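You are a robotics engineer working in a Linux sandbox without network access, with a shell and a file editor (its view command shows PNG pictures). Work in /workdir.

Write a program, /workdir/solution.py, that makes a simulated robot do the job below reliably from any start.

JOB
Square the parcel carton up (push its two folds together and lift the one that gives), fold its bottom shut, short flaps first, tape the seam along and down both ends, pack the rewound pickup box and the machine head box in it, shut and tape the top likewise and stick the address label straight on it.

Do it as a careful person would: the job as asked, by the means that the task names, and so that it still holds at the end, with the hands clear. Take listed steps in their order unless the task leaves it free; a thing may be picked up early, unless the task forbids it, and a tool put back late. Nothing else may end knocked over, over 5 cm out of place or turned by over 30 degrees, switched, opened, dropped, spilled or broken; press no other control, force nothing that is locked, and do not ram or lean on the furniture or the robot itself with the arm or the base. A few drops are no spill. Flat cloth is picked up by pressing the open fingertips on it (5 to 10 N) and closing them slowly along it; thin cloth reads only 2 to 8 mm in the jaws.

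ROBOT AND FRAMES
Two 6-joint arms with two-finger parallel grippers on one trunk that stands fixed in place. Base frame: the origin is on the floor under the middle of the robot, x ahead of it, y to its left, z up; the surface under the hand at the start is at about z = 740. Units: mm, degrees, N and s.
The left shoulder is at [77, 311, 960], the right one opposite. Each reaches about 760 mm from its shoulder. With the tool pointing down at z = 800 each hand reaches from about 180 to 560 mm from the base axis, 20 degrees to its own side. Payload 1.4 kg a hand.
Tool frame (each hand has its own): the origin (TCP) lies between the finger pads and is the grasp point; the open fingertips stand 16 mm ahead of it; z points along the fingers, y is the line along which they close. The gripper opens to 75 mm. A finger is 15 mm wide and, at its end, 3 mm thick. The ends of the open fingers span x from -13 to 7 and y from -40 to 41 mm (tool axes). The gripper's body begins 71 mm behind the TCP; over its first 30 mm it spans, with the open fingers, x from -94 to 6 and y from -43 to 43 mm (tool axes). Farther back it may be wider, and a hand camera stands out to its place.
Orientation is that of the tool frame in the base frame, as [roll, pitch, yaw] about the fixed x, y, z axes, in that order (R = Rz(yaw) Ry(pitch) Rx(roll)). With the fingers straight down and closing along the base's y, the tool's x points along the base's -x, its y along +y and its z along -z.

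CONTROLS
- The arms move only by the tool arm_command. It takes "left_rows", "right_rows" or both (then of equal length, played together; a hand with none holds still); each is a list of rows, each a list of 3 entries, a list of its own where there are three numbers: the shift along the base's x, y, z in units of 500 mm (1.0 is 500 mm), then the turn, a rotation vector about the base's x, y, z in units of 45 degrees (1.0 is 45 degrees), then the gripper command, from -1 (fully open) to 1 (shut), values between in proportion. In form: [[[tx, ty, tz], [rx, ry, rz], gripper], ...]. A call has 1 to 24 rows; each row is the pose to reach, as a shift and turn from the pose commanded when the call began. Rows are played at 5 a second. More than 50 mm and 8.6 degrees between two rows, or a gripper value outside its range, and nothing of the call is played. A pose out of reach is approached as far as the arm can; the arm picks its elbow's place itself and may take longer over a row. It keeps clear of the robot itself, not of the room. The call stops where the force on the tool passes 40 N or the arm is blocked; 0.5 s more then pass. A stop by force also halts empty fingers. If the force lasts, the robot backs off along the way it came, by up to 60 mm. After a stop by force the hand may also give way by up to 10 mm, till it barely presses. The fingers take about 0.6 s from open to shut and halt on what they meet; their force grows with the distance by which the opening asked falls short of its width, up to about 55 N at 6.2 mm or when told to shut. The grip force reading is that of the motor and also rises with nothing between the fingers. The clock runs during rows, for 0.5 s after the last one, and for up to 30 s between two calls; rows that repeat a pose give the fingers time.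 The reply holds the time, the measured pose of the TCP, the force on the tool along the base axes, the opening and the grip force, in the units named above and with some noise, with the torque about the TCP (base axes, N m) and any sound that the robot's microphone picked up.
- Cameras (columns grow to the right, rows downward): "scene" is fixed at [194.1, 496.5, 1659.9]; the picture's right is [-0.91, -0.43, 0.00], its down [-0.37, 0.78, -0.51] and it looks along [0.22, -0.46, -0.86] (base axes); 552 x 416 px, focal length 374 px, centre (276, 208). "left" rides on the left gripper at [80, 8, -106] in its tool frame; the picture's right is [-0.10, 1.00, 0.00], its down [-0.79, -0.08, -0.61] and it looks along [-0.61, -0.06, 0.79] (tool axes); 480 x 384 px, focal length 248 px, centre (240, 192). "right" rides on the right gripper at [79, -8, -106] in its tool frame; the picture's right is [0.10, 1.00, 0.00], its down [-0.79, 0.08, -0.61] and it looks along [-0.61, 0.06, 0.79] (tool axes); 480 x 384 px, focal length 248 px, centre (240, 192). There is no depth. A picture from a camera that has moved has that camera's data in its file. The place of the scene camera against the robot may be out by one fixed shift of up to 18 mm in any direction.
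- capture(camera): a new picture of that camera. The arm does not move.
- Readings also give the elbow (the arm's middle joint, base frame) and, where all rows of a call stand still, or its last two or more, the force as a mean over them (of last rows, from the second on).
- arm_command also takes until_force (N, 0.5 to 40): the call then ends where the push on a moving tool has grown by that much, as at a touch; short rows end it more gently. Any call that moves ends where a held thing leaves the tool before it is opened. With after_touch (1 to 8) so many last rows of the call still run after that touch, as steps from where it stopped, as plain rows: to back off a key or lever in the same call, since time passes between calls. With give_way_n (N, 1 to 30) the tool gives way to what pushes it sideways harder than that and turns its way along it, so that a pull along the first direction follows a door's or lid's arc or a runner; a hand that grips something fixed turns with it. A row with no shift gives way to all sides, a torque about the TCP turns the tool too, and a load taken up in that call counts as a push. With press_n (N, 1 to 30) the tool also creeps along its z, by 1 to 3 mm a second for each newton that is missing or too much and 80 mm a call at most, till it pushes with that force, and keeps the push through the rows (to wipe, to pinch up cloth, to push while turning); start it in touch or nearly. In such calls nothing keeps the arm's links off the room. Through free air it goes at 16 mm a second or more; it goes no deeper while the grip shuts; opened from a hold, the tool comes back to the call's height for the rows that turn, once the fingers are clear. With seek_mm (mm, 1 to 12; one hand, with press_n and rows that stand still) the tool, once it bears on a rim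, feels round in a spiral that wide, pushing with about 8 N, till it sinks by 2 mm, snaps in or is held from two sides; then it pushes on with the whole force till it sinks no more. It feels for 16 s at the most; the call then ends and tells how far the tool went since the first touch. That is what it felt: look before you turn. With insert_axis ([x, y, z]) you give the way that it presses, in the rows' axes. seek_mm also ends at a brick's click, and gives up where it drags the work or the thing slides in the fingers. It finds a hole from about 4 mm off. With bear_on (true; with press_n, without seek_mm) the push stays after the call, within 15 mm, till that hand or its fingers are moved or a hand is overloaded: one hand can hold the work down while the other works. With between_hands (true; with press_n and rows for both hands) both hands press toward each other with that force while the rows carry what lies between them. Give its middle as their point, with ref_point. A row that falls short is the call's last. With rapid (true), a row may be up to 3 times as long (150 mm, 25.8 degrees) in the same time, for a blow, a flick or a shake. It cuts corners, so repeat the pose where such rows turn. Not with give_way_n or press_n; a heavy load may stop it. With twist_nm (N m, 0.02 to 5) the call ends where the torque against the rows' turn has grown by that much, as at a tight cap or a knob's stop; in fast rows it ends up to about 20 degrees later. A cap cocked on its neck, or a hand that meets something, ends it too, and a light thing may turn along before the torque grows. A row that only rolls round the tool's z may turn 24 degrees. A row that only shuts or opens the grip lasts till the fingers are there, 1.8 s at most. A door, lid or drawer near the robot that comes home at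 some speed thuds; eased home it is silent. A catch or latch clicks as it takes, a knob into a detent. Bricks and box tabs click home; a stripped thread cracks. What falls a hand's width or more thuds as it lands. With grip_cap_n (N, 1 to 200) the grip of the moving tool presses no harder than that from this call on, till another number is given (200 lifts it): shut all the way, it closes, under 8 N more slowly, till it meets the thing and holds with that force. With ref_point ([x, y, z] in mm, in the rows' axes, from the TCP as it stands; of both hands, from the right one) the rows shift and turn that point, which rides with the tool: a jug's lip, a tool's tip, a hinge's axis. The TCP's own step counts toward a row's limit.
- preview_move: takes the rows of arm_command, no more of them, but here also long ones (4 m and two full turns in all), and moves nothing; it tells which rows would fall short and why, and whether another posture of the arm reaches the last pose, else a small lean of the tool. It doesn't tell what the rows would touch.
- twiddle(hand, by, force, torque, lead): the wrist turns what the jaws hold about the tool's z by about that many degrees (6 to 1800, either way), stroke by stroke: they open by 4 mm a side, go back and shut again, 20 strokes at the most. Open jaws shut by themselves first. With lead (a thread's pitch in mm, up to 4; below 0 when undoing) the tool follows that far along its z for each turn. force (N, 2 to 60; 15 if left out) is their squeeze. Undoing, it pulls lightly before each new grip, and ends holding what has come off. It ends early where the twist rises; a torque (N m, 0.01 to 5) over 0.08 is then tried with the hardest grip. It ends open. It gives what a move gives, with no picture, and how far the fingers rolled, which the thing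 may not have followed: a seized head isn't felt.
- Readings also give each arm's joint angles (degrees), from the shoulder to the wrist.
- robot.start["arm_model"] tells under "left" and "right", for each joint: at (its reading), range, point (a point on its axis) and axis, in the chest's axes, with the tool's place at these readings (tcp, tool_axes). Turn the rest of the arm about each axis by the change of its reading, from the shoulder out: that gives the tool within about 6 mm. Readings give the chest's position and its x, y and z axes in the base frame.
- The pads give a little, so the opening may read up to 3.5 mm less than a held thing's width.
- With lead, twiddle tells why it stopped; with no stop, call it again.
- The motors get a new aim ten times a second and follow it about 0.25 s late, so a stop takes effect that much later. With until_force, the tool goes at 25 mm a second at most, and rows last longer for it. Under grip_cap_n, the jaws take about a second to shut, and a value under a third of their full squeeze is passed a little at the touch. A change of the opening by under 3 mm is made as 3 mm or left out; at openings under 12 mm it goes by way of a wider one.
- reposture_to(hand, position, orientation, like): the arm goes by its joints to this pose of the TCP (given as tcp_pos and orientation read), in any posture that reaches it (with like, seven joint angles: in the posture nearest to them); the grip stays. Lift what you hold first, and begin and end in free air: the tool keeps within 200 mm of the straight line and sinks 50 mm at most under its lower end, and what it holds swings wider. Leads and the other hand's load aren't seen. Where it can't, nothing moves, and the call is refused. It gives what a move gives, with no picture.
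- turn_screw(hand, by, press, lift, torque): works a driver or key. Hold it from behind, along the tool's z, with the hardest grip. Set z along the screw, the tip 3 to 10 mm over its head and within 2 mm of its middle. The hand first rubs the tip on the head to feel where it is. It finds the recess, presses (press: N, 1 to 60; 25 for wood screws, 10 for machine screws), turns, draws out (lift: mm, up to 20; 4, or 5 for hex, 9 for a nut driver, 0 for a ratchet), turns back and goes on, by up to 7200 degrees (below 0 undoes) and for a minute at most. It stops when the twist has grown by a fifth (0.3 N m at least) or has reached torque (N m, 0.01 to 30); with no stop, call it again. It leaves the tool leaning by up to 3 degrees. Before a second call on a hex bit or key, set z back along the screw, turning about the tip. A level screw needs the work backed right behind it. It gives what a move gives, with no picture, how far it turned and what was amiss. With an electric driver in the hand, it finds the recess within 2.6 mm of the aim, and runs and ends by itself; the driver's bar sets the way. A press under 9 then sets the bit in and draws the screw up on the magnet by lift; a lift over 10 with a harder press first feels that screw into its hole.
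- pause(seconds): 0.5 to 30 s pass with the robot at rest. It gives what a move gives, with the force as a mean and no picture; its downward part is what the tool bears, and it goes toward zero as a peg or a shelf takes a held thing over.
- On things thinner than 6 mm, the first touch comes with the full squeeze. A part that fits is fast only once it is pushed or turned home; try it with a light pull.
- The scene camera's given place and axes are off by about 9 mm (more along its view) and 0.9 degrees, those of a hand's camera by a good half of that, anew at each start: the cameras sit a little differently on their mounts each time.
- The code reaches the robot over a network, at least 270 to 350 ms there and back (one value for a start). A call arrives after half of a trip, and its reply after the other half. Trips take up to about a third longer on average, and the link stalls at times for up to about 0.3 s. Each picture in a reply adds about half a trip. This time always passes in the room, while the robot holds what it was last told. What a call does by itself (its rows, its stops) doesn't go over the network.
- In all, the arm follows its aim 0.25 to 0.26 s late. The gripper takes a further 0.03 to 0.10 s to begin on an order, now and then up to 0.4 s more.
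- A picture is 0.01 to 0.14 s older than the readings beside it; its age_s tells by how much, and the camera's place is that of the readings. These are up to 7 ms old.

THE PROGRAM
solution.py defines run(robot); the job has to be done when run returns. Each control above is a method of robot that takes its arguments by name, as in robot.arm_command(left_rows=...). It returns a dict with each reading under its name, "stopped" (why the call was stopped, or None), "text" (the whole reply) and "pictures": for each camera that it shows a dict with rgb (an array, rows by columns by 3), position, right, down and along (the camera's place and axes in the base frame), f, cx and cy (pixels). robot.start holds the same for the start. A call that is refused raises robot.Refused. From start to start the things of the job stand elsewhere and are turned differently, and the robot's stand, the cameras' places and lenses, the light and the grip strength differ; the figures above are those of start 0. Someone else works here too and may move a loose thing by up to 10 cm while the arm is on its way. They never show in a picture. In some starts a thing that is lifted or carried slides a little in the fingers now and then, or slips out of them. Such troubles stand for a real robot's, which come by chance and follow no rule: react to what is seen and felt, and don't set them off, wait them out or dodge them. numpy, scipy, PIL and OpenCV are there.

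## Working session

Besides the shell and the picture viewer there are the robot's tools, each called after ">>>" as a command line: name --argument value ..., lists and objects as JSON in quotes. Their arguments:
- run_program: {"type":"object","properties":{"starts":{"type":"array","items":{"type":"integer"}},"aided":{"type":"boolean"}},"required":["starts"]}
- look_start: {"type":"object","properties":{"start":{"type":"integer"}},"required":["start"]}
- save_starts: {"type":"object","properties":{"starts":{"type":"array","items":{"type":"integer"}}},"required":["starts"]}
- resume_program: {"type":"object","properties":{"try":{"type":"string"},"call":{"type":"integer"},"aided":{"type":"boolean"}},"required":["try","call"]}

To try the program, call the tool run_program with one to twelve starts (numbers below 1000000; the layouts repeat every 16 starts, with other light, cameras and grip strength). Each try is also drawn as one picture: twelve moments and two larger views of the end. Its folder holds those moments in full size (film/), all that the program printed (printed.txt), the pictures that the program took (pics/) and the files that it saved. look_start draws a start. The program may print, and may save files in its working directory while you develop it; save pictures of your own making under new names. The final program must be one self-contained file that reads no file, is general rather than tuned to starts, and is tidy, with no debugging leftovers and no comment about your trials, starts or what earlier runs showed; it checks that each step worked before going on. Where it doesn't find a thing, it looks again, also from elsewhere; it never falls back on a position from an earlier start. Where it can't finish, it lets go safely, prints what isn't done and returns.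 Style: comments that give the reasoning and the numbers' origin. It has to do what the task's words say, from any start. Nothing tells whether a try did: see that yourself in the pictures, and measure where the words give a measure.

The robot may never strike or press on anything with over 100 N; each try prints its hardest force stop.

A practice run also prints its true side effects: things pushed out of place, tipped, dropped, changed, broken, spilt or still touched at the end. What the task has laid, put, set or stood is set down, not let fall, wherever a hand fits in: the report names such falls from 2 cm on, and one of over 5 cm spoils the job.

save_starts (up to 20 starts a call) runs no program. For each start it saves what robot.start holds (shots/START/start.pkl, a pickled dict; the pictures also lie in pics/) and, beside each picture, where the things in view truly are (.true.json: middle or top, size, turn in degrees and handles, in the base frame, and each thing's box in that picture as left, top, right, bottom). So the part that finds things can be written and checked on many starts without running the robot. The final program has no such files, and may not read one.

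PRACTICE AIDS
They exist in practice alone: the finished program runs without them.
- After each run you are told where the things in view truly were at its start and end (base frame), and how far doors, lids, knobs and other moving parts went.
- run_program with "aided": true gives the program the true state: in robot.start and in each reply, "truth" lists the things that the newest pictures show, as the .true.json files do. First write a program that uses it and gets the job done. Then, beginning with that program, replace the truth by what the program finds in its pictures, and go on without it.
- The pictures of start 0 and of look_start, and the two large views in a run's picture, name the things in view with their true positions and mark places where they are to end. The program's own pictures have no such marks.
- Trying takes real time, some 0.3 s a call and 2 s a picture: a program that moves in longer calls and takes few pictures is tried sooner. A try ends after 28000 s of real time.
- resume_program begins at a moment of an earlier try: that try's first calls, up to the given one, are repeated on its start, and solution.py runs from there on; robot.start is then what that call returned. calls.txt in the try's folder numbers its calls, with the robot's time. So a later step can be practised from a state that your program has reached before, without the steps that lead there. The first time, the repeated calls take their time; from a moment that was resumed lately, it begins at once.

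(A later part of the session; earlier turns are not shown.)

View /workdir/v/a.png

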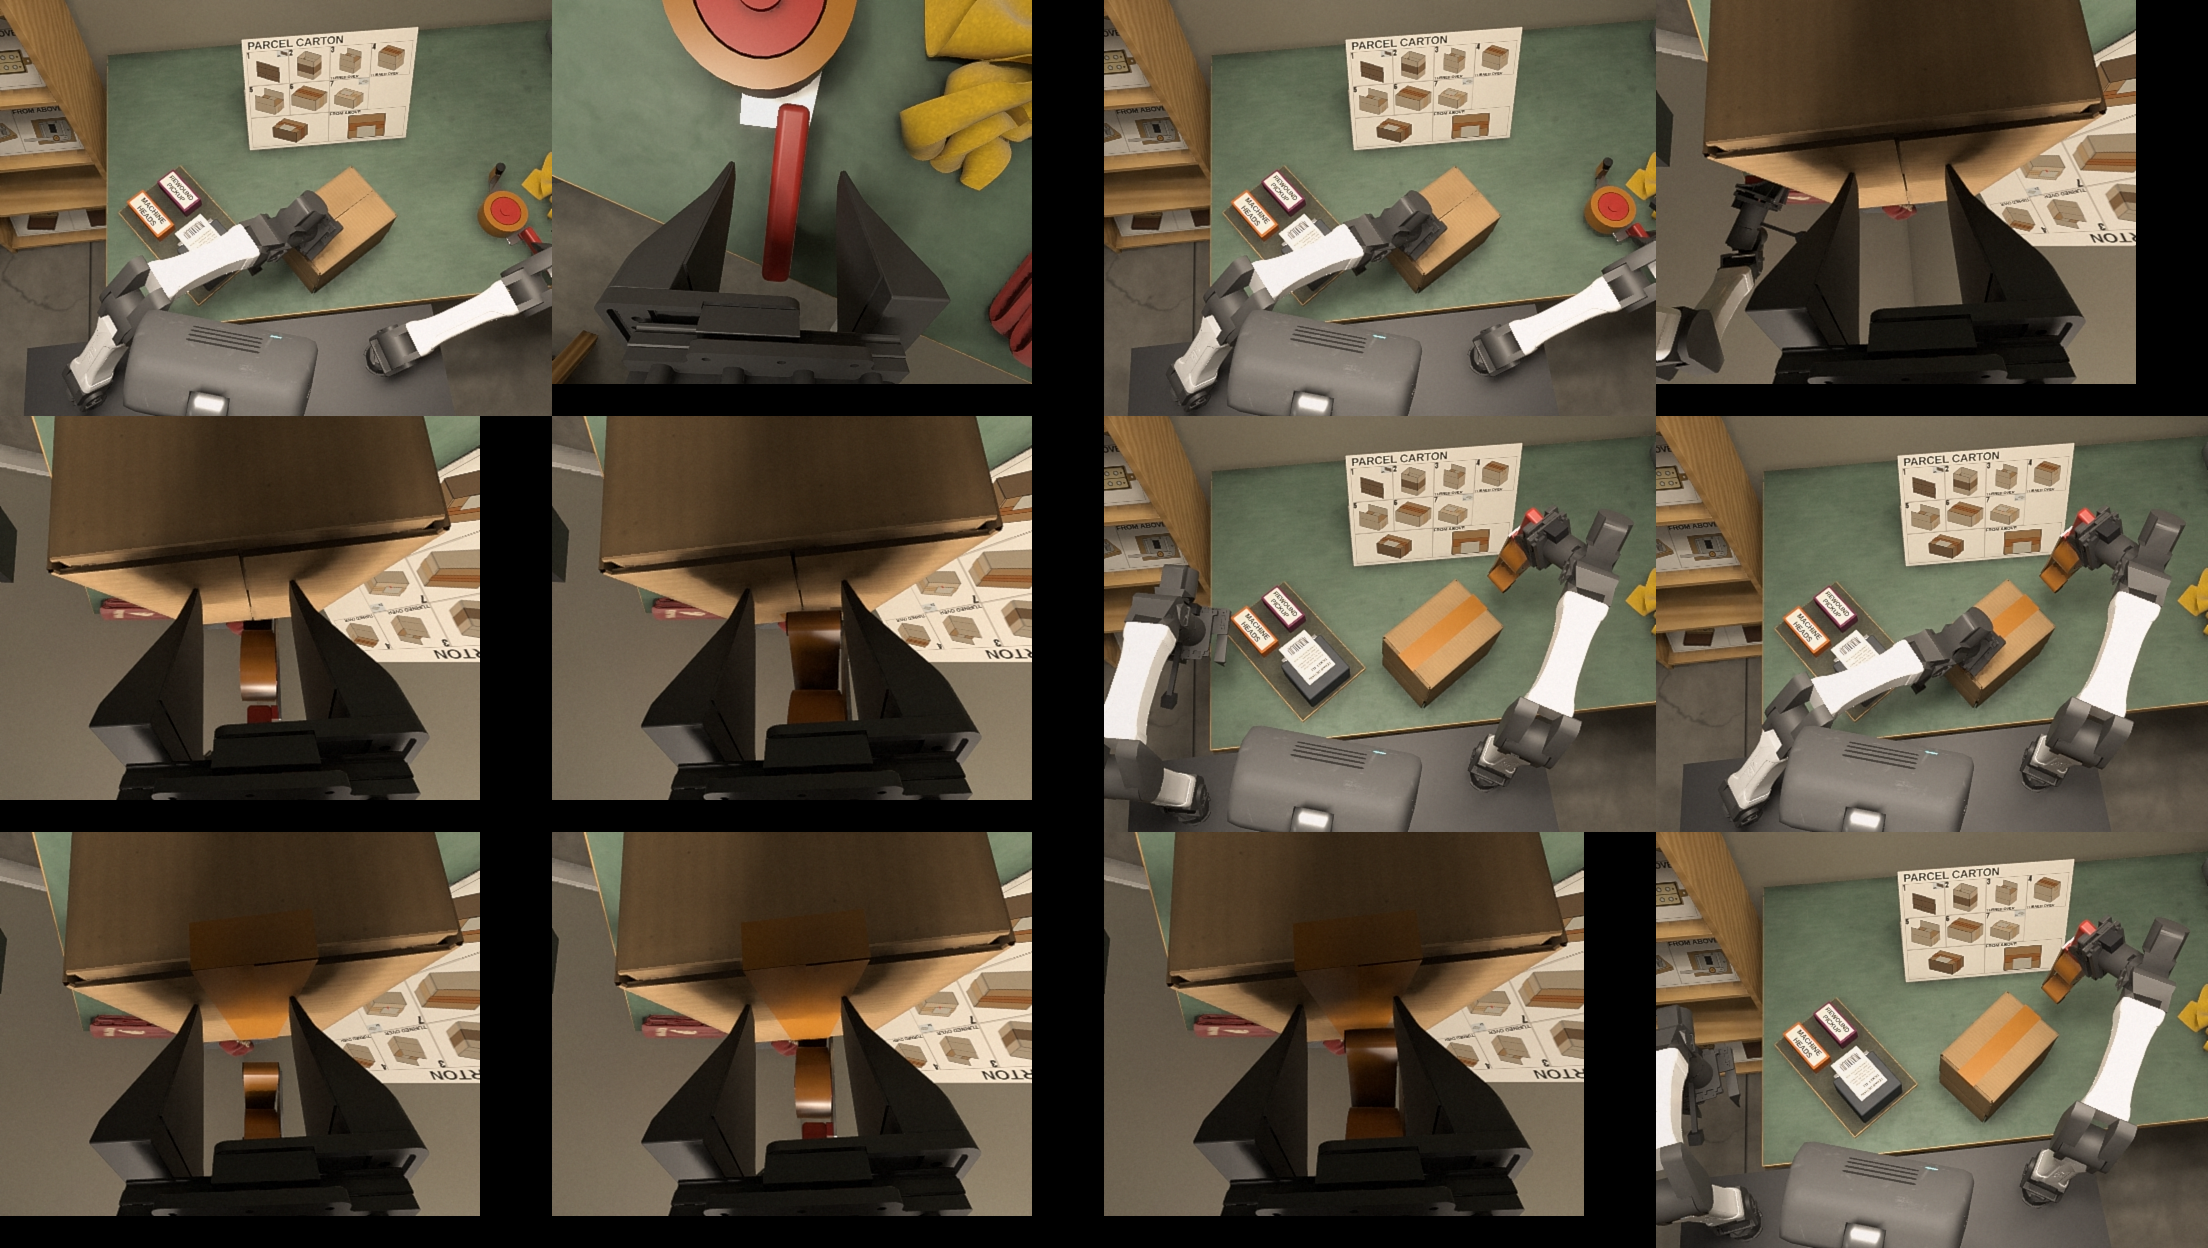

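```bash
cd /workdir; export OMP_NUM_THREADS=1; python chk.py 103 tape 192 195 198 199 200 201 203 204 205 206; cp v/a.png v/b.png; python chk2.py 103; cp v/a.png v/c.png; ls runs/100_start177; grep -n "roll\b\|roll " runs/100_start177/log.txt | head -60 | cut -c1-230
```

```text
calls.txt
ck_check_strip2_261_t570.30.pkl
ck_check_strip3_569_t1216.50.pkl
ck_check_strip3_654_t1403.20.pkl
ck_check_strip3_738_t1586.60.pkl
ck_flare_far1_120_t258.30.pkl
ck_flare_far2_332_t717.20.pkl
ck_fold_short_left1_136_t287.40.pkl
ck_fold_short_left2_446_t945.70.pkl
ck_fold_short_right1_150_t319.40.pkl
ck_fold_short_right2_459_t973.20.pkl
ck_move_gun3_810_t1763.40.pkl
ck_pack2_350_t750.20.pkl
ck_pack2_368_t786.20.pkl
ck_pack2_397_t845.80.pkl
ck_pack2_416_t887.70.pkl
ck_press_label3_783_t1687.90.pkl
ck_roll_over2_293_t633.90.pkl
ck_shut1_165_t354.30.pkl
ck_shut2_473_t1004.10.pkl
ck_square_up1_40_t83.90.pkl
ck_stand_up1_91_t202.10.pkl
ck_stand_up2_312_t680.30.pkl
ck_stick_label3_754_t1618.50.pkl
ck_swing2_276_t598.70.pkl
ck_tape1_205_t447.20.pkl
ck_tape2_512_t1092.50.pkl
ck_tape2_591_t1264.60.pkl
ck_tape2_676_t1452.00.pkl
ck_turn_gun1_26_t57.20.pkl
film
film.png
log.txt
pics
printed.txt
rec
solution.py
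97:#218 t480 roll [-142 -1 -55] [0 1 1] 
98:#219 t482 roll [-117 -1 -55] [6 0 -0] 
99:#220 t484 roll [-125 -3 -32] [7 1 2] RIP
100:#221 t485 roll [-125 -5 -18] [7 2 2] RIP
101:#222 t487 roll [-115 -9 11] [2 1 -1] 
102:#223 t489 roll [-96 -4 13] [-0 0 -1] 
103:#224 t490 roll [-94 -0 11] [-0 -1 -7] RIP
104:#225 t493 roll [-37 -3 12] [1 1 -5] RIP
108:#233 t514 roll [77 -1 9] [2 1 -4] RIP
109:#234 t516 roll [93 -1 9] [1 -1 -4] RIP
110:#235 t518 roll [100 -1 11] [0 -1 -4] RIP
111:#236 t519 roll [105 -2 11] [1 1 -4] 
112:#237 t520 roll [111 -2 11] [2 2 -3] 
113:#238 t521 roll [137 -4 -6] [0 0 -1] 
114:#239 t524 roll [127 -2 -14] [-1 -1 -1] 
115:#240 t525 roll [127 -0 -15] [-3 -2 -0] 
116:#241 t526 roll [123 2 -13] [-4 -3 -0] 
117:#242 t527 roll [122 3 -13] [-7 -3 -0] RIP
118:#243 t529 roll [126 -1 -31] [-6 0 -2] RIP
119:#244 t530 roll [126 1 -49] [-9 -5 -2] 
120:#245 t532 roll [125 -2 -50] [-6 1 -1] RIP
122:#246 t534 roll [127 -5 -47] [-6 2 -1] 
123:#247 t537 roll [164 0 -53] [0 0 0] 
234:#525 t1126 roll [-143 -1 -53] [0 -0 -0] 
235:#526 t1128 roll [-120 -2 -54] [6 0 -1] RIP
236:#527 t1129 roll [-125 -4 -30] [6 1 1] RIP
237:#528 t1131 roll [-125 -5 -17] [7 2 3] RIP
238:#529 t1132 roll [-116 -10 8] [2 2 1] 
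239:#530 t1134 roll [-95 -3 10] [0 1 0] 
240:#531 t1136 roll [-94 2 8] [-0 -1 -7] RIP
241:#532 t1139 roll [-34 -2 12] [0 -0 -6] RIP
245:#540 t1159 roll [80 -1 9] [1 -1 -6] RIP
246:#541 t1161 roll [92 -2 9] [3 4 -2] 
247:#542 t1162 roll [103 -4 11] [1 2 -4] RIP
248:#543 t1163 roll [105 -3 11] [2 3 -4] 
249:#544 t1165 roll [111 -3 11] [2 3 -4] 
250:#545 t1166 roll [141 -2 -12] [2 3 1] 
251:#546 t1168 roll [126 -1 -15] [-0 0 0] 
252:#547 t1169 roll [124 4 -17] [-2 -3 1] 
253:#548 t1170 roll [123 1 -14] [-2 0 1] RIP
254:#549 t1172 roll [125 -1 -15] [-5 3 1] 
255:#550 t1173 roll [122 0 -33] [-5 3 -0] 
256:#551 t1175 roll [121 2 -52] [-6 -1 0] 
257:#552 t1177 roll [116 2 -48] [-6 -0 -1] 
259:#553 t1178 roll [125 -7 -45] [-5 3 -1] 
260:#554 t1181 roll [163 1 -54] [0 1 1] 
276:#610 t1310 roll [-140 -2 -54] [0 1 1] 
277:#611 t1311 roll [-120 -3 -52] [6 -1 -2] RIP
278:#612 t1313 roll [-125 -5 -29] [7 2 2] RIP
279:#613 t1314 roll [-125 -5 -16] [7 2 2] RIP
280:#614 t1316 roll [-106 -10 10] [1 0 -2] 
281:#615 t1318 roll [-93 -1 8] [-0 0 -6] RIP
282:#616 t1321 roll [-35 -3 11] [0 0 -5] RIP
286:#625 t1344 roll [80 -3 9] [2 2 -4] RIP
287:#626 t1346 roll [93 -2 9] [2 3 -3] 
288:#627 t1348 roll [100 -4 10] [3 4 -3] RIP
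289:#628 t1349 roll [105 -3 10] [3 5 -3] 
290:#629 t1350 roll [118 -5 9] [1 3 -4] 
291:#630 t1351 roll [143 -3 -14] [2 3 1] 
292:#631 t1354 roll [127 -5 -14] [1 5 0] Traceback (most recent call last):
  File "/workdir/chk2.py", line 8, in <module>
    for n,fs in enumerate((checks[0],checks[-1])):
                           ~~~~~~^^^
IndexError: list index out of range
```

View /workdir/v/b.png

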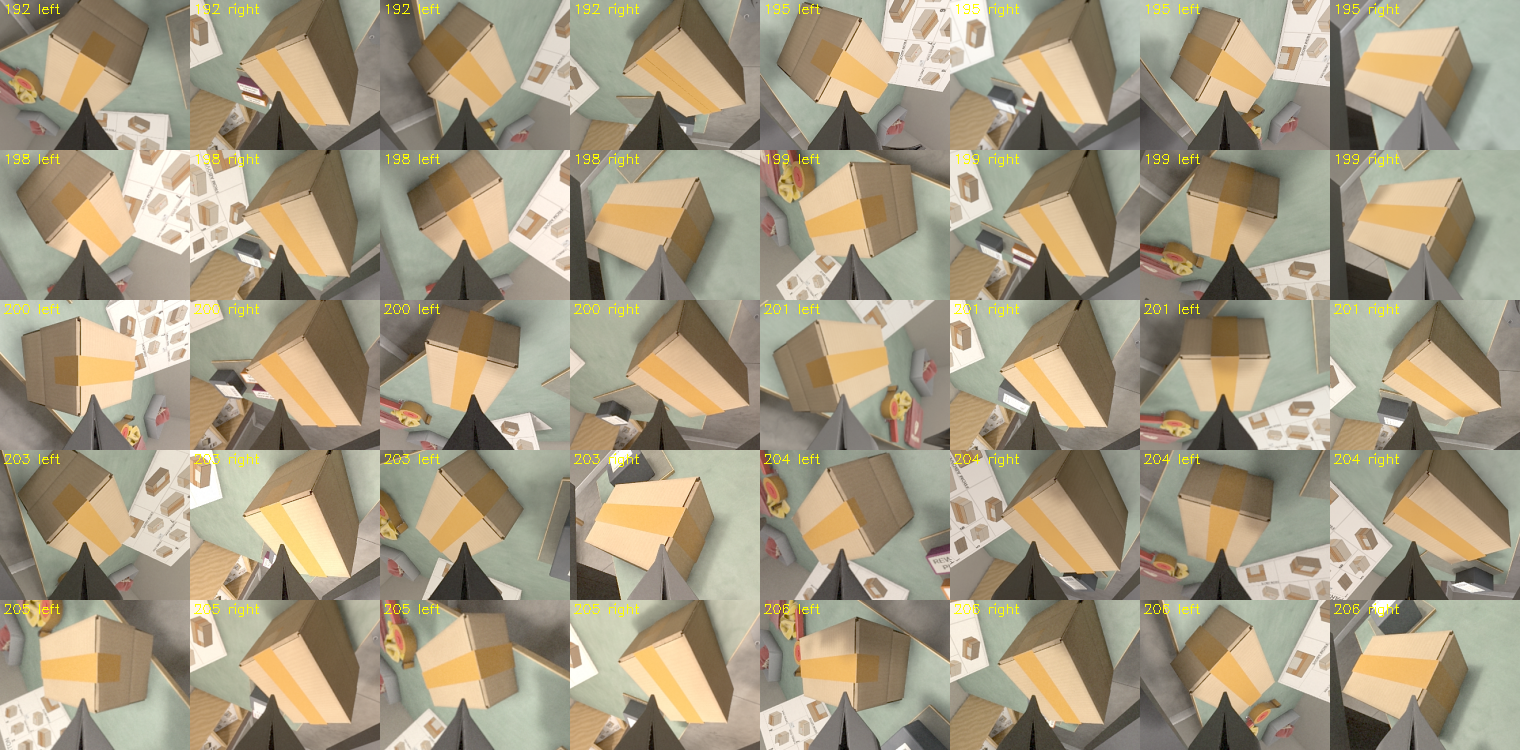

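View /workdir/v/c.png

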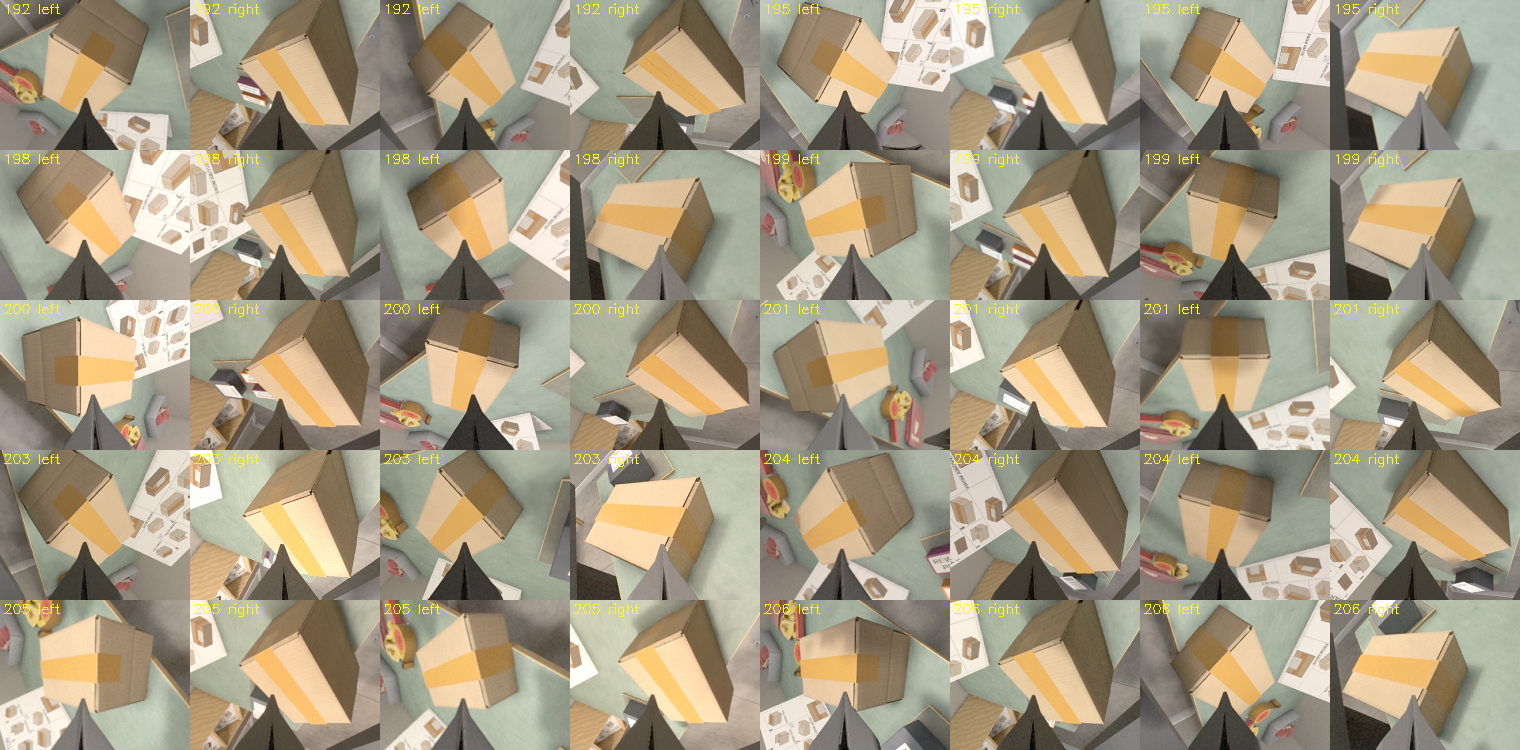

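```bash
cd /workdir; cat shim.py; cat aided.py; cat things.py; nproc
```

```text
import os, sys
os.environ['OMP_NUM_THREADS'] = '1'
sys.path.insert(0, '/workdir')
from aided import *
def run(robot): main(robot)
"""dev: the job with logs, checkpoints and recorded pictures; the truth, if given, is only compared"""
import os, pickle, glob, time, json, traceback, re
from job import *
from vs import true_places, true_carton
np.set_printoptions(precision=0, suppress=True, linewidth=220)
def I(v): return '['+' '.join(f'{x:.0f}' for x in v)+']'
class Stop(BaseException): pass
class Shadow(Job):
    said={}; n=0; clock=0; step='survey'; until=None; t0=0
    def __init__(s,robot):
        s.truth={t['name']:t for t in robot.start.get('truth') or []}; s.seen={}; super().__init__(robot)
    def call(s,name,**k):
        s.n+=1; r=super().call(name,**k); s.clock=r.get('time',s.clock)
        for t in r.get('truth') or []: s.truth[t['name']]=t; s.seen[t['name']]=s.n
        if name=='arm_command':
            x=[l for l in r['text'].split('\n') if not l.startswith(('left_','right_','chest','time','left joints','right joints','stops so far'))]
            if len(x)==1 and set(re.findall(r'\w+',x[0]))=={'heard','rip'}: s.rip=True
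            elif x or r['stopped']: s.say(f'  #{s.n} !',' '.join(x)[:200] or r['stopped'])
        if name=='capture':
            cam=k['camera']; d=dict(pic=r['pictures'][cam],cam=cam,tag=s.__dict__.pop('tag','view'),step=s.step,n=s.n,pose={h:s.pose(h) for h in HANDS},reading={h:s.reading(h) for h in HANDS},opening={h:s.opening(h) for h in HANDS},truth=r.get('truth'),
               state=copy.deepcopy({k:v for k,v in s.__dict__.items() if k not in('robot','reply','truth','seen','said')}))
            os.makedirs('rec',exist_ok=True); pickle.dump(d,open(f'rec/{s.n:04d}.pkl','wb'))
        return r
    def say(s,*a):
        with open('log.txt','a') as f: print(*a,file=f)
    def brief(s):
        T=s.truth; t=T.get('parcel carton',{})
        a=' '.join(f"{n[14]}{n.split()[3][0].upper()}={x['now']:.0f}" for n,x in sorted(T.items()) if n.startswith('parcel carton ') and 'now' in x and not n.endswith(('back wall','right wall')) and abs(x['now'])>2.5)
        i=T.get('parcel carton inside',{})
        a+=' RIP'*s.__dict__.pop('rip',False)
        return f"{a} in{I(i.get('top',[]))} y{i.get('yaw',0):.0f} t{t.get('tilt',0):.0f}"
    def note(s,tag,*more):
        word=tag.split()[0]; fresh=word in s.shots and s.truth
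        for c in s.shots.get(word,()) if fresh else (): s.tag=tag; s.call('capture',camera=c)
        s.say(f"#{s.n} t{s.reply['time']:.0f} {tag}",*[I(m) if isinstance(m,np.ndarray) else m for m in more],*[f"{h[0]}:e{I(s.error(h)[0])}F{I(s.exerted(h))}o{s.opening(h):.0f}" for h in HANDS if s.want[h] is not s.said.get(h) and tag!='roll'],'| '+s.brief() if fresh else 'RIP'*s.__dict__.pop('rip',False)); s.said=dict(s.want)
    shots={k:('scene',) for k in('flattened','latched','folded','shut','hanging','lifted','laid','over','peeled','released','pinned')}
    def planned(s,hand,path,option,score):
        if path.__name__!='parking' or score<8: s.say('   plan',hand,path.__name__,tuple(x if isinstance(x,str) else int(x) for x in option if not isinstance(x,Pose)),round(score))
        super().planned(hand,path,option,score)
    def sighted(s,name,f):
        T={n:t for n,t in s.truth.items() if s.seen.get(n,0)>s.n-4}; e=''
        try:
            if name in('laid','label'):
                L=s.truth['address label']; e='err'+I(V(*(f.values[:2]-L['centre'][:2]),wrap(f.values[2]-L['yaw'],90)))+f" z{L['foot_top_z']} askew {wrap(L['yaw']-s.truth['parcel carton']['yaw'],90):.0f}"
            elif name=='tape':
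                g=s.truth['red tape gun']; c=np.array(g['centre'],float); d=np.array(g['handles'][0])-c; H=s.held_gun(); G=exp(np.degrees(cross(unit(H.R@V(-89,-17,0)),unit(d))))@H.R
                t=true_carton(s.truth,s.carton); e='true %.0f'%((c+G@V(142,-51.5,0)-H.p-V(*(t[:2]-s.carton.c[:2]),0))@H.R[:,2])
            else:
                t=true_carton(T,s.postures()[0][0]) if name=='carton' and s.fix is not None else true_places(T)[name]
                e=f.values-t; e[2]=wrap(e[2],180); e='err'+I(e if name!='carton' or f.values[4:].any() and abs(f.values[4:]).max()>1 else e[:4])
        except Exception: pass
        if s.fix is not None or not sure(f,20): s.say(f"   see #{s.n} {name} {len(f.views)}v {I(f.values)} {e} o{f.outline:.2f} i{f.inside:.2f} s{f.seen:.2f}"+(f" e{f.error[:2].max():.0f}" if f.error[:2].max()>3 else ''))
    def begin(s,step):
        s.step=step[0].__name__+''.join(' '+a.split()[0] for a in step[1:] if isinstance(a,str))+str(s.taped+1)
        d=dict(s.__dict__); d.pop('robot'); d['reply']={k:v for k,v in s.reply.items() if k!='pictures'}; d['next']=(step[0].__name__,*step[1:])
        pickle.dump(d,open(f"ck_{s.step.replace(' ','_')}_{s.n}_t{s.clock:.2f}.pkl",'wb'))
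        s.say(f"== {s.step} call {s.n} t{s.reply['time']:.0f} real {time.time()-s.t0:.0f} |",s.brief())
        if s.step==s.until or time.time()-s.t0>3300 or s.setbacks>4: s.say('CUT'); raise Stop
    def troubled(s,t):
        tb=[f'{x.name}:{x.lineno}' for x in traceback.extract_tb(t.__traceback__)[1:] if x.name not in('play','move','move_both')]
        s.say('  TROUBLE',str(t)[:110],'@',' '.join(tb))
def main(robot,cls=Shadow,**attrs):
    resumed=robot.start.get('time',1)>=.01; b=cls.__new__(cls) if resumed else cls(robot); first=None
    if resumed:
        k=os.getcwd().split('_')[-1]; T=robot.start['time']; f=min(sorted(glob.glob(f"/workdir/runs/*_{k}/ck_*.pkl"),key=os.path.getmtime)[::-1],key=lambda f:round(abs(float(f.split('_t')[-1][:-4])-T),2))
        Job.__init__(b,robot); ck=pickle.load(open(f,'rb')); ck.setdefault('checked',ck['taped']); b.__dict__.update(ck); b.robot=robot; b.until=None; first=(getattr(b,b.next[0]),*b.next[1:]); b.say('resumed',f)
    b.__dict__.update(attrs); b.t0=time.time()
    try:
        if not resumed:
            b.survey(); b.choose_spot(); b.say('spot',I(b.spot),'edge',round(b.edge))
            try:
                P=true_places(b.truth); b.say('survey err',*[f"{n.split()[0]}{I(V(*(b.whereabouts(n).p[:2]-P[n][:2]),wrap(azimuth(b.whereabouts(n).R[:,0])-P[n][2],180)))}" for n in P if n not in('board','leaflet')])
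            except Exception: pass
        b.work(first); b.say('DONE t',b.reply['time'],b.brief()); print('done')
    except Stop: pass
    except Exception as e:
        b.say('FAILED',traceback.format_exc()[-500:] if not isinstance(e,Trouble) else e); print('failed in',b.step)
    b.say('bias',*[np.round(b.bias[h][:9],1).tolist() for h in HANDS])
    return b
from core import *


# ---------------------------------------------------------------- the things

# Carton: half the distances between the walls' middle planes, half the walls' height, a flap.
HALF = V(111.75, 76.75, 50.5)
FLAP, CARD = 76.0, 3.5
SIDES = {'left': X, 'right': -X, 'near': Y, 'far': -Y}
# From the walls' middle down to the table: on the open flaps, and on the shut bottom.
ON_FLAPS, ON_BOTTOM = HALF[2] + FLAP, HALF[2] + CARD
ON_BOARD, ON_PARCEL = TABLE + 12, TABLE + 2 * ON_BOTTOM


class Carton(namedtuple('Carton', 'c R foot skew')):
    """Middle of the walls and axes: x along the seam to the left, z out of the end being worked on.
    Skew is the sine of the angle by which the walls are out of square."""

    def at(self, x, y, z):
        return self.c + self.R @ V(x + y * self.skew, y, z)

    def top(self, x, y, z=0):
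        return self.at(x, y, ON_BOTTOM - 1 + z)

    def flap(self, side, angle):
        """Middle of the hinge and axes: y out of the outer face, z up the flap. 90 degrees is shut."""
        n = SIDES[side]
        hinge = n * HALF + Z * (HALF[2] - 4 * abs(n[0]))  # the short flaps fold under the long ones
        up, out = Z * cos(angle) - n * sin(angle), n * cos(angle) + Z * sin(angle)
        return self.at(*hinge), self.R @ np.array([cross(out, up), out, up]).T

    def flap_box(self, side, angle):
        hinge, F = self.flap(side, angle)
        return Box(hinge + F[:, 2] * FLAP / 2, F, (144 if SIDES[side][0] else 214, 12, FLAP))

    def walls(self):
        return [Box(self.at(*(n * (HALF + 4) + Z * (HALF[2] - self.foot) / 2)), self.R,
                    V(227, 157, HALF[2] + self.foot) * (1 - abs(n)) + 12 * abs(n)) for n in SIDES.values()]

    def block(self, flaps=FLAP):
        height = self.foot + HALF[2] + flaps
        return Box(self.at(0, 0, height / 2 - self.foot), self.R, (227 + 157 * abs(self.skew), 157, height))

    def pinch(self, side, angle, along, skew, sign, opening=0):
        """A grip on a long flap's faces, 20 mm from its edge."""
        hinge, F = self.flap(side, angle)
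        z = self.R[:, 0] * sin(skew) - F[:, 2] * cos(skew)
        return Way(hinge + F[:, 2] * (FLAP - 20) + self.R[:, 0] * along, frame(z, sign * cross(F[:, 1], z)),
                   opening, FREE)


def tipped(edge, az, tilt, foot, skew):
    """The carton on its way from lying (0) to standing (90), about the edge that it rolls over."""
    R = exp(heading(az) * (tilt - 90)) @ Rz(az)
    return Carton(edge - Carton(0, R, foot, skew).at(0, HALF[1] + CARD / 2, -foot), R, foot, skew)


def tube(flat, angle):
    """What the carton takes up as it lies on its front wall (x to the right), its side walls at this angle."""
    shift, height = 150 * cos(angle), 150 * sin(angle) + 7
    return [Box(flat.p + flat.R @ V(shift / 2, 0, height / 2), flat.R, (227 + abs(shift), 2 * ON_FLAPS, height))]


# The gun's frame lies in its roller: x from the handle to the nose, y toward the roll, z along the axle.
GUN_PARTS = [((-107, 60, 0), (110, 110, 58)), ((-30, 12, 0), (84, 50, 58)), ((-231, 34.5, 0), (128, 22, 32))]
GUN_BALLS = np.array([(-285, 34.5, 0, 20), (-250, 34.5, 0, 20), (-107, 60, 0, 58), (-50, 15, 0, 32), (0, 0, 0, 28)])
GUN_WEIGHT, GUN_MIDDLE, ROLLER = 4.4, V(-115, 50, 0), 11.0
BOX_WEIGHT = 2.0
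GOODS = {'rewound pickup box': V(110, 52, 40), 'machine head box': V(125, 50, 35)}

Pose = namedtuple('Pose', 'p R')


def within(frame_, inner):
    return Pose(frame_.p + frame_.R @ inner.p, frame_.R @ inner.R)


def inverse(pose):
    return Pose(-pose.p @ pose.R, pose.R.T)


def gun_boxes(gun):
    return [Box(gun.p + gun.R @ V(*c), gun.R, size) for c, size in GUN_PARTS]


def box_of(name, top):
    return Box(top.p - top.R[:, 2] * GOODS[name][2] / 2, top.R, GOODS[name])


def grown(boxes, by):
    return [Box(b.c, b.R, np.add(b.size, 2 * by)) for b in boxes]


def grid(*axes):
    return list(itertools.product(*axes))
2
```

```bash
cd /workdir; cat eyes.py
```

```text
from things import *


# ---------------------------------------------------------------- seeing

# Ranges of log(red / green), log(blue / green) and log brightness. Each is taken against
# the table's green, which cancels the light and the camera's colour cast.
COLOURS = {'table': ((-.3, .075), (-.13, .13), (-1.5, .6)),
           'card': ((.22, .66), (-.6, -.03), (-3, 1.2)),
           'orange': ((.42, 1.1), (-3, -.3), (-3, 1.2)),
           'rim': ((.27, 1.1), (-3, .03), (-3, 1.2)),
           'red': ((.68, 2), (-.25, .22), (-1.2, 1.2)),
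           'purple': ((.27, 1.3), (.17, .9), (-3, 1.2)),
           'white': ((-.1, .28), (-.02, .4), (.2, 2)),
           'paper': ((.05, .3), (-.02, .4), (-1.2, 2)),
           'black': ((.04, .3), (.06, .5), (-4, -.15)),
           'board': ((.06, .6), (-.6, .06), (-1.2, .8))}
SOFTNESS = V(.015, .02, .06)

# A convex flat piece of a thing. Faces of one patch show no edge between them.
Face = namedtuple('Face', 'corners colour patch')
Fit = namedtuple('Fit', 'values error outline inside seen score views')


def prism(pose, outline, low, high, colour, patch):
    """Top and sides of an upright prism."""
    top, foot = (pose.p + np.c_[outline, np.full(len(outline), z)] @ pose.R.T for z in (high, low))
    sides = [np.array([top[i - 1], top[i], foot[i], foot[i - 1]]) for i in range(len(top) * (high > low))]
    return [Face(corners, colour, patch) for corners in [top] + sides]


def oblong(x0, x1, y0, y1):
    return np.array([(x0, y0), (x1, y0), (x1, y1), (x0, y1)], float)


def disc(x, y, radius):
    return np.array([(x + radius * cos(a), y + radius * sin(a)) for a in range(0, 360, 24)]) * 1.0


def placed(x, y, z, yaw):
    return Pose(V(x, y, z), Rz(yaw))


def carton_faces(carton, flaps):
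    # The folds take up a little of the walls.
    shear = X, V(.983 * carton.skew, np.sqrt(1 - carton.skew ** 2), 0), Z
    panels = {}
    for (side, n), bent in zip(SIDES.items(), flaps):
        middle, along = n * HALF, cross(Z, n)
        wall, flap = (along * (abs(along) @ HALF + more) for more in (0, -4.75))
        panels[side + ' wall'] = middle + np.outer((-1, 1, 1, -1), wall) + np.outer((-1, -1, 1, 1), Z * HALF[2])
        for end, angle in (1, bent), (-1, 0):
            if end > 0 or carton.foot == ON_FLAPS:
                hinge = middle + Z * end * (HALF[2] + (CARD - 8 * abs(n[0])) * max(sin(angle), 0) / 2)
                edge = hinge + (Z * end * cos(angle) - n * sin(angle)) * (FLAP - 2 * abs(n[0]))
                panels[side + ' foot' * (end < 0)] = np.array([hinge - flap, hinge + flap, edge + flap, edge - flap])
    if carton.foot == ON_BOTTOM:
        panels['bottom'] = np.c_[oblong(-1, 1, -1, 1) * HALF[:2], np.full(4, -ON_BOTTOM)]
    axes = shear @ carton.R.T
    return [Face(carton.c + corners @ axes, 'card', name) for name, corners in panels.items()]


def lying(x, y, az, angle, foot):
    """The carton on its near wall, its side walls at this angle."""
    return Carton(V(x, y, TABLE + CARD + HALF[1] * sin(angle)), exp(heading(az) * -90) @ Rz(az), foot, cos(angle))


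def posed(carton, x, y, az, angle):
    """A carton in the same posture at another place."""
    if carton.R[2, 2] < .5:
        return lying(x, y, az, np.clip(angle, 2.2, 140), carton.foot)
    return Carton(V(x, y, TABLE + carton.foot), Rz(az), carton.foot, cos(angle))


def flat_faces(x, y, yaw, angle=2.2):
    return carton_faces(lying(x, y, yaw + 180, angle, ON_FLAPS), (0, 0, 0, 0))


def gun_faces(x, y, yaw):
    gun = placed(x, y, TABLE + 29, yaw)
    return (prism(gun, disc(-106, 60, 54.8), -25, 23, 'orange', 'roll') + prism(gun, disc(-106, 60, 37.5), 24.5, 24.5, 'red', 'hub')
            + prism(gun, oblong(-295, -175, 23.5, 45.5), -16, 14, 'red', 'handle'))


def box_faces(name, top, tag='white'):
    (length, width, height), colour = GOODS[name], 'purple' if 'pickup' in name else 'rim'
    outline = oblong(-1, 1, -1, 1) * (length, width) / 2
    return (prism(top, outline, -height, 0, colour, name)
            + prism(top, outline - np.sign(outline) * 5, .3, .3, tag, name + ' tag'))


def lying_box_faces(name, z, x, y, yaw):
    return box_faces(name, placed(x, y, z, yaw))


def label_faces(z, x, y, yaw):
    return prism(placed(x, y, z, yaw), oblong(-57, 57, -38, 38), 0, 0, 'white', 'label')


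def held_label_faces(x, y, yaw, lifted):
    """The label with one half down on the parcel, and the other rising to the fingers."""
    rims = [V(x, y, ON_PARCEL) + V((along, -38, up), (along, 38, up)) @ Rz(yaw).T for along, up in [(57, 0), (0, 0), (-57, lifted)]]
    return [Face(np.vstack([a, b[::-1]]), 'white', 'label') for a, b in zip(rims, rims[1:])]


def feeder_faces(x, y, yaw):
    return (prism(placed(x, y, TABLE + 87, yaw), oblong(-33, 85, -60, 60), -75, -1, 'black', 'feeder')
            + label_faces(TABLE + 87, x, y, yaw))


def board_faces(x, y, yaw):
    return prism(placed(x, y, TABLE, yaw), oblong(-160, 160, -100, 100), 0, 12, 'board', 'board')


def table_faces(edge):
    """A strip along the table's near edge."""
    return [Face(np.c_[oblong(edge, edge + 40, y, y + 100), np.full(4, TABLE)], 'table', 'table') for y in range(-600, 300, 100)]


def leaflet_faces(x, y, yaw):
    return [Face(V(x, y, TABLE + 3) + np.array([(-96, -211, 0), (-96, 211, 0), (56, 211, 262), (56, -211, 262)]) @ Rz(yaw).T, 'white', 'leaflet')]


class View:
    """A picture, and where its camera is: as told, but for a fix (mm, degrees) with a covariance, its doubt."""

    hand = None

    def __init__(self, picture, fix, doubt, green=None):
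        axes = np.array([picture[axis] for axis in ('right', 'down', 'along')], float).T
        self.told, self.f = Pose(V(*picture['position']), axes), picture['f']
        self.usual, self.trust, self.doubt = fix, np.linalg.inv(doubt), doubt  # the first two stay as they were beforehand
        self.correct(fix)
        self.coarse = 2 if self.f < 300 else 1  # from near by, what the models leave out covers more pixels
        self.centre = V(picture['cx'], picture['cy']) - .5
        self.rgb = np.sqrt(picture['rgb'].astype(np.float32))
        logs = np.log(cv2.GaussianBlur(picture['rgb'].astype(np.float32), (0, 0), .7) + 4)
        r, g, b = np.moveaxis(logs, -1, 0)
        table = (2 * g - r - b > .2) & (g > r) & (g > np.log(50))
        self.green = np.median(logs[table], 0) if green is None or table.mean() > .08 else green
        r, g, b = np.moveaxis(logs - self.green, -1, 0)
        self.tones, self.maps = np.dstack([r - g, b - g, (r + g + b) / 3]), {}
        self.open, self.glare = np.ones(r.shape, np.float32), np.float32(picture['rgb'][..., 0] > 245)

    def correct(self, fix):
        self.fix, self.camera = fix, Pose(self.told.p + fix[:3], exp(fix[3:]) @ self.told.R)

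    def like(self, colour):
        """How surely each pixel has this colour, from 0 to 1."""
        if colour not in self.maps:
            low, high = np.float32(COLOURS[colour]).T
            within_ = (np.minimum(self.tones - low, high - self.tones) / np.float32(SOFTNESS)).min(-1)
            # Where red is overexposed, a colour pales.
            paled = self.tones[..., 0] > low[0] / 2 if colour in ('red', 'orange') else colour in ('rim', 'purple')
            self.maps[colour] = np.maximum((1 + np.tanh(within_ / 2)) / 2, self.glare * .7 * paled)
        return self.maps[colour]

    def project(self, points):
        local = (points - self.camera.p) @ self.camera.R
        return self.centre + self.f * local[..., :2] / np.maximum(local[..., 2:], 5)

    def shows(self, faces):
        """Leaves out the faces that lie beside the picture or reach behind the camera."""
        pixels = [self.project(face.corners) for face in faces]
        return [face for face, at in zip(faces, pixels) if (at.max(0) > -20).all() and (at.min(0) < 2 * self.centre + 20).all()
                and ((face.corners - self.camera.p) @ self.camera.R[:, 2]).min() > 15]

    def rays(self, pixels):
        return np.concatenate([(pixels - self.centre) / self.f, np.ones_like(pixels[..., :1])], -1) @ self.camera.R.T

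    def onto(self, points, z):
        """Where the lines of sight through these points meet a level."""
        rays = points - self.camera.p
        return self.camera.p + rays * (z - self.camera.p[2]) / np.minimum(rays[..., 2:], -1e-3)

    def read(self, image, pixels):
        flat = np.float32(pixels.reshape(-1, pixels.shape[-2], 2))
        return cv2.remap(image, flat, None, cv2.INTER_LINEAR).reshape(pixels.shape[:-1] + image.shape[2:])

    def hide(self, points, margin=2):
        """Leaves out what lies behind the hull of these points."""
        points = points[(points - self.camera.p) @ self.camera.R[:, 2] > 5]
        if len(points):
            hull = cv2.convexHull(np.int32(np.clip(self.project(points), -3000, 3000)))
            cv2.fillConvexPoly(self.open, hull, 0)
            cv2.polylines(self.open, [hull], True, 0, 2 * margin)

    def hit(self, faces, pixels):
        """The number of the face that shows at each pixel, or -1."""
        rays, found, nearest = self.rays(pixels), np.full(len(pixels), -1), np.zeros(len(pixels))
        for k, face in enumerate(faces):
            corners = face.corners - self.camera.p
            following = np.roll(corners, -1, 0)
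            planes = corners[:, [1, 2, 0]] * following[:, [2, 0, 1]] - corners[:, [2, 0, 1]] * following[:, [1, 2, 0]]
            normal = planes.sum(0)
            away = normal @ corners[0]
            nearness = rays @ normal / (away + 1e-9)
            shows = (nearness > nearest) & (rays @ planes.T * away > 0).all(1)
            found[shows], nearest[shows] = k, nearness[shows]
        return found

    def search(self, model, guesses, z, middle, reach):
        """Slides each guess, whose first two values are x and y, over the picture as seen from above
        at this height. Returns them with their best x and y, the best one first."""
        step, drawings = 3, []
        for guess in guesses:
            faces = sorted(model(*middle[:2], *guess), key=lambda face: face.corners[:, 2].mean())
            drawings.append([(np.clip(self.onto(face.corners, z)[:, :2] - middle[:2], -600, 600), face.colour) for face in faces])
        every = np.vstack([corners for drawing in drawings for corners, _ in drawing])
        low, size, spare = every.min(0) - 15, np.int32((np.ptp(every, axis=0) + 30) / step), int(reach / step)
        xs, ys = (middle[i] + low[i] + step * np.arange(-spare, size[i] + spare) for i in (0, 1))
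        pixels = self.project(np.dstack([*np.meshgrid(xs, ys), np.full((len(ys), len(xs)), z)]))
        colours = sorted({colour for _, colour in drawings[0]})
        seen = self.read(self.open, pixels)
        maps = cv2.merge([(self.read(self.like(colour), pixels) - .3) * seen for colour in colours])
        found = []
        for guess, drawing in zip(guesses, drawings):
            shape = np.zeros((size[1], size[0], len(colours)), np.float32)
            for corners, colour in drawing:
                cv2.fillConvexPoly(shape, np.int32((corners - low) / step * 16), [float(colour == c) for c in colours], shift=4)
            # Round the thing its colours must end.
            rim = cv2.dilate(shape.max(-1), np.ones((7, 7))) - shape.max(-1)
            _, score, _, at = cv2.minMaxLoc(cv2.matchTemplate(maps, shape - .5 * rim[..., None], cv2.TM_CCORR))
            found.append((score, V(*middle[:2] + step * (np.array(at) - spare), *guess)))
        return [values for _, values in sorted(found, key=lambda pair: -pair[0])]

    def align(self, faces, reach=42):
        """Turns the camera so that the faces come to lie on their colours."""
        faces, step = self.shows(faces), 3
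        size = np.int32(2 * self.centre / step) + 1
        pixels = np.dstack(np.meshgrid(*[(np.arange(n + 2 * reach // step) - reach // step) * float(step) for n in size]))
        hit = self.hit(faces, pixels.reshape(-1, 2)).reshape(pixels.shape[:2])
        colours, score = np.array([face.colour for face in faces] + ['']), 0
        for colour in set(colours) - {'', 'table'}:
            seen = ((self.like(colour) - .4) * self.open)[::step, ::step][:size[1], :size[0]]
            score = score + cv2.matchTemplate(np.float32(colours[hit] == colour), np.ascontiguousarray(seen), cv2.TM_CCORR)
        if np.ndim(score):
            shifts = np.dstack(np.meshgrid(*[np.arange(n) * step - reach for n in score.shape[::-1]]))
            x, y = shifts.reshape(-1, 2)[np.argmax(score - (shifts ** 2).sum(-1) / 60)]
            self.correct(self.fix + np.r_[0, 0, 0, self.camera.R @ np.degrees(V(-y, x, 0) / self.f) * .8])

    def edges(self, faces, reach):
        """Looks across the visible edges for where they are in the picture. Returns, for points on
        them: weights on the corners, normals, offsets, sureness, whether colours part there, and patches."""
        corners = self.project(np.vstack([face.corners for face in faces]))
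        counts = np.array([len(face.corners) for face in faces])
        owner, starts = np.repeat(np.arange(len(faces)), counts), np.cumsum(counts) - counts
        following = starts[owner] + (np.arange(len(owner)) + 1 - starts[owner]) % counts[owner]
        along = corners[following] - corners
        lengths = np.linalg.norm(along, axis=1) + 1e-6
        parts = np.clip(np.round(lengths / 8), 1, 24).astype(int)
        edge = np.repeat(np.arange(len(owner)), parts)
        share = (np.arange(len(edge)) - (np.cumsum(parts) - parts)[edge] + .5) / parts[edge]
        points, tangents = corners[edge] + along[edge] * share[:, None], (along / lengths[:, None])[edge]
        normals = tangents[:, ::-1] * (1, -1)
        middles = np.add.reduceat(corners, starts) / counts[:, None]
        normals *= np.sign(((points - middles[owner[edge]]) * normals).sum(1))[:, None]
        inner, outer = self.hit(faces, np.vstack([points - normals * .2, points + normals * 1.2])).reshape(2, -1)
        colours, patches = (np.array([face[i] for face in faces] + ['']) for i in (1, 2))
        keep = ((inner == owner[edge]) & (colours[inner] != '') & (patches[inner] != patches[outer]) & (lengths[edge] > 3)
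                & (self.read(self.open, points[None])[0] > .99))
        # An edge that lies on another face is left to the face in front, whose own edge it is.
        edge, share, points, tangents, normals, inner, outer = (a[keep] for a in (edge, share, points, tangents, normals, inner, outer))
        if not len(edge):
            return None
        offsets = np.arange(-reach - 3, reach + 3.1, .5)
        spread = np.minimum(lengths / parts, 8)[edge, None, None, None] * V(-.37, -.12, .12, .37)[:, None, None]
        pixels = points[:, None, None] + normals[:, None, None] * offsets[:, None] + tangents[:, None, None] * spread

        def sides(profile, near, far):
            n = len(offsets) - 12
            return [np.mean([profile[:, 6 + sign * k:6 + sign * k + n] for k in range(near, far + 1)], 0) for sign in (-1, 1)]

        contrast = np.linalg.norm(np.subtract(*sides(self.read(self.rgb, pixels).mean(1), 1, 3)), axis=-1)
        own = np.zeros(pixels.shape[::2])
        for colour in set(colours[inner]):
            own[colours[inner] == colour] = self.read(self.like(colour), pixels[colours[inner] == colour]).mean(1)
        (inside, outside), parting = sides(own, 2, 5), colours[inner] != colours[outer]
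        sure = np.where(parting[:, None], inside * (1 - .85 * outside), np.minimum(inside, outside))
        sure *= contrast / (contrast + 1.5) * np.minimum(*sides(self.read(self.open, pixels).min(1), 1, 4))
        offsets = offsets[6:-6]
        best = np.argmax(sure * np.exp(-(offsets / reach) ** 2 / 2), 1)[:, None]
        around = np.clip(best + np.arange(-3, 4), 0, len(offsets) - 1)
        peak = np.take_along_axis(contrast, around, 1) ** 4 + 1e-9
        weights = np.zeros((len(edge), len(owner)))
        weights[np.arange(len(edge)), edge], weights[np.arange(len(edge)), following[edge]] = 1 - share, share
        offsets = (offsets[around] * peak).sum(1) / peak.sum(1)
        return weights, normals, offsets, np.take_along_axis(sure, best, 1)[:, 0], parting, patches[inner]

    def evidence(self, faces, patch):
        """How much of the faces' edges shows, less what should show; those of one patch count twice."""
        faces = self.shows(faces)
        found = faces and self.edges(faces, 2 * self.coarse)
        if not found:
            return 0
        _, _, offsets, sure, _, patches = found
        return (sure * np.exp(-(offsets / self.coarse / 2) ** 2) - .28) @ (1 + (patches == patch)) / self.coarse

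    def judge(self, faces, scenery=()):
        """Of the faces' area (mm2): what has their colour, what is in sight, all of it; and a score that
        grows with each part that they explain, by its colour and by being as bright as its face."""
        faces = [face for face in faces if ((face.corners - self.camera.p) @ self.camera.R[:, 2]).min() > 15]
        if not faces:
            return np.zeros(4)
        points = np.vstack([face.corners for face in faces])
        low, high = (np.clip(end(self.project(points), 0), -200, 750) for end in (np.min, np.max))
        step = max(1, np.sqrt(np.prod(high - low) / 6000))
        pixels = np.dstack(np.meshgrid(*[np.arange(a, b + step, step) for a, b in zip(low, high)]))
        hit = self.hit(faces + self.shows(scenery), pixels.reshape(-1, 2)).reshape(pixels.shape[:2])
        seen, bright = self.read(self.open, pixels) > .99, self.read(self.tones, pixels)[..., 2]
        likes = {colour: self.read(self.like(colour), pixels) for colour in {face.colour for face in faces}}
        right = uneven = 0
        for k, face in enumerate(faces):
            mine = seen & (hit == k)
            if mine.any():
                right += likes[face.colour][mine].sum()
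                uneven += (np.minimum(abs(bright[mine] - np.median(bright[mine])), .5) * likes[face.colour][mine]).sum()
        whole = (hit >= 0) & (hit < len(faces))
        shown, size = (seen & whole).sum(), step * np.linalg.norm(points.mean(0) - self.camera.p) / self.f
        return V(right, shown, whole.sum(), 2 * right - shown - 1.5 * uneven) * size ** 2


def fit(views, model, start, spread, usual=None, scenery=(), reaches=(7, 5, 4, 3, 2, 2), trust=1):
    """Moves a model's values, and the cameras, till the edges lie on those in the pictures. The values
    may stray from the usual ones by about their spread. The scenery stays where it is."""
    def corners(faces):
        return np.vstack([face.corners for face in faces])

    values, usual, n = np.array(start, float), np.array(start if usual is None else usual, float), len(start)
    # The card's thickness and a picture's blur widen every outline alike: that is a camera's seventh value.
    prior = block_diag(*np.power(spread, -2.0), *[block_diag(view.trust, (.3 * view.coarse) ** -2) for view in views])
    outline, error = 0, np.array(spread, float)
    for reach in reaches:
        own, rows = model(*values), []
        nudged = [model(*values + e * .2) for e in np.eye(n)]
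        for k, view in enumerate(views):
            shown = {id(face) for face in view.shows(own)}
            mine, rest = [i for i, face in enumerate(own) if id(face) in shown], view.shows(scenery)
            faces = [own[i] for i in mine] + rest
            found = view.edges(faces, reach * view.coarse) if faces else None
            if found is None:
                continue
            weights, normals, offsets, sure, parting, _ = found
            points, now = corners(faces), view.project(corners(faces))
            moved = ([corners([other[i] for i in mine] + rest) for other in nudged] + [points - e * .2 for e in np.eye(3)]
                     + [view.camera.p + (points - view.camera.p) @ exp(e * .2) for e in np.eye(3)])
            J = np.zeros((len(offsets), len(prior)))
            J[:, np.r_[:n, n + 7 * k:n + 7 * k + 7]] = np.c_[
                np.array([((weights @ (view.project(P) - now)) * normals).sum(1) * 5 for P in moved]).T, parting]
            counts = parting & (weights[:, :sum(len(own[i].corners) for i in mine)].sum(1) > .5)
            rows.append((J / view.coarse, offsets / view.coarse, sure, counts))
        if not rows:
            break
        J, offsets, sure, counts = (np.concatenate(column) for column in zip(*rows))
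        back, change = np.concatenate([usual - values, *[np.r_[view.usual - view.fix, 0] for view in views]]), 0 * prior[0]
        for scale in np.geomspace(reach, reach / 4, 5):
            weight = trust * sure ** 2 / (1 + ((offsets - J @ change) / scale) ** 2) ** 2
            doubt = np.linalg.inv(J.T * weight @ J + prior)
            change = doubt @ (J.T * weight @ offsets + prior @ back)
        values += change[:n]
        for view, k in zip(views, range(n, len(change), 7)):
            view.correct(view.fix + change[k:k + 6])
            view.doubt = doubt[k:k + 6, k:k + 6]
        outline = ((sure > .2) & (abs(offsets - J @ change) < 1.2))[counts].sum() / max(counts.sum(), 8)
        error = np.sqrt(np.diag(doubt))[:n]
    right, shown, whole, score = np.sum([view.judge(model(*values), scenery) for view in views], 0)
    return Fit(values, error, outline, right / max(shown, 1), shown / max(whole, 1), score, views)


def seek(views, model, guesses, z, middle, reach, spread, scenery=()):
    """The best fit of a thing that lies within reach of a point, from where each view suggests it."""
    found = []
    for view in views:
        first = view.search(model, guesses, z, middle, reach)[0]
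        for start in view.search(model, guesses, z, first, 30)[:3 if len(views) < 2 else 2]:
            trial = [copy.copy(other) for other in views]
            for other in trial:
                if other.coarse > 1:
                    other.align([*model(*start), *scenery])
            found.append(fit(trial, model, start, spread, None, scenery, (11, 7, 5, 4, 3, 2, 2)))
    return max(found, key=merit)


def merit(found):
    return found.score * (1 + found.outline * np.sign(found.score))


def corners_of(box):
    return box.c + np.array(grid(*[(-.5, .5)] * 3)) * box.size @ box.R.T


def hide_arm(view, hand, p, R, opening, own=False):
    """The hand's own camera sees between its fingers, and nothing of the arm."""
    points = hand_points(hand, opening)[0]
    fingers = points[points[:, 2] > -71]
    for part in *(fingers[fingers[:, 1] * side >= 0] for side in (-1, 1)), np.array(grid((-94, 12), (-60, 60), (-66, -100))):
        view.hide(p + part @ R.T, 12 if own else 5)
    if not own:
        for box in arm_boxes(hand, p, R, opening)[4:6]:
            view.hide(corners_of(box), 5)
        links = ik(hand, p, R)[2]
        ball = np.array([v for v in grid(*[(-1, 0, 1)] * 3) if any(v)])
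        for a, b in (BASE[hand], links[0]), (links[0], links[3]), (links[3], links[4]), (links[4], links[5]):
            view.hide(np.vstack([end + 48 * ball / np.linalg.norm(ball, axis=1)[:, None] for end in (a, b)]), 3)
```

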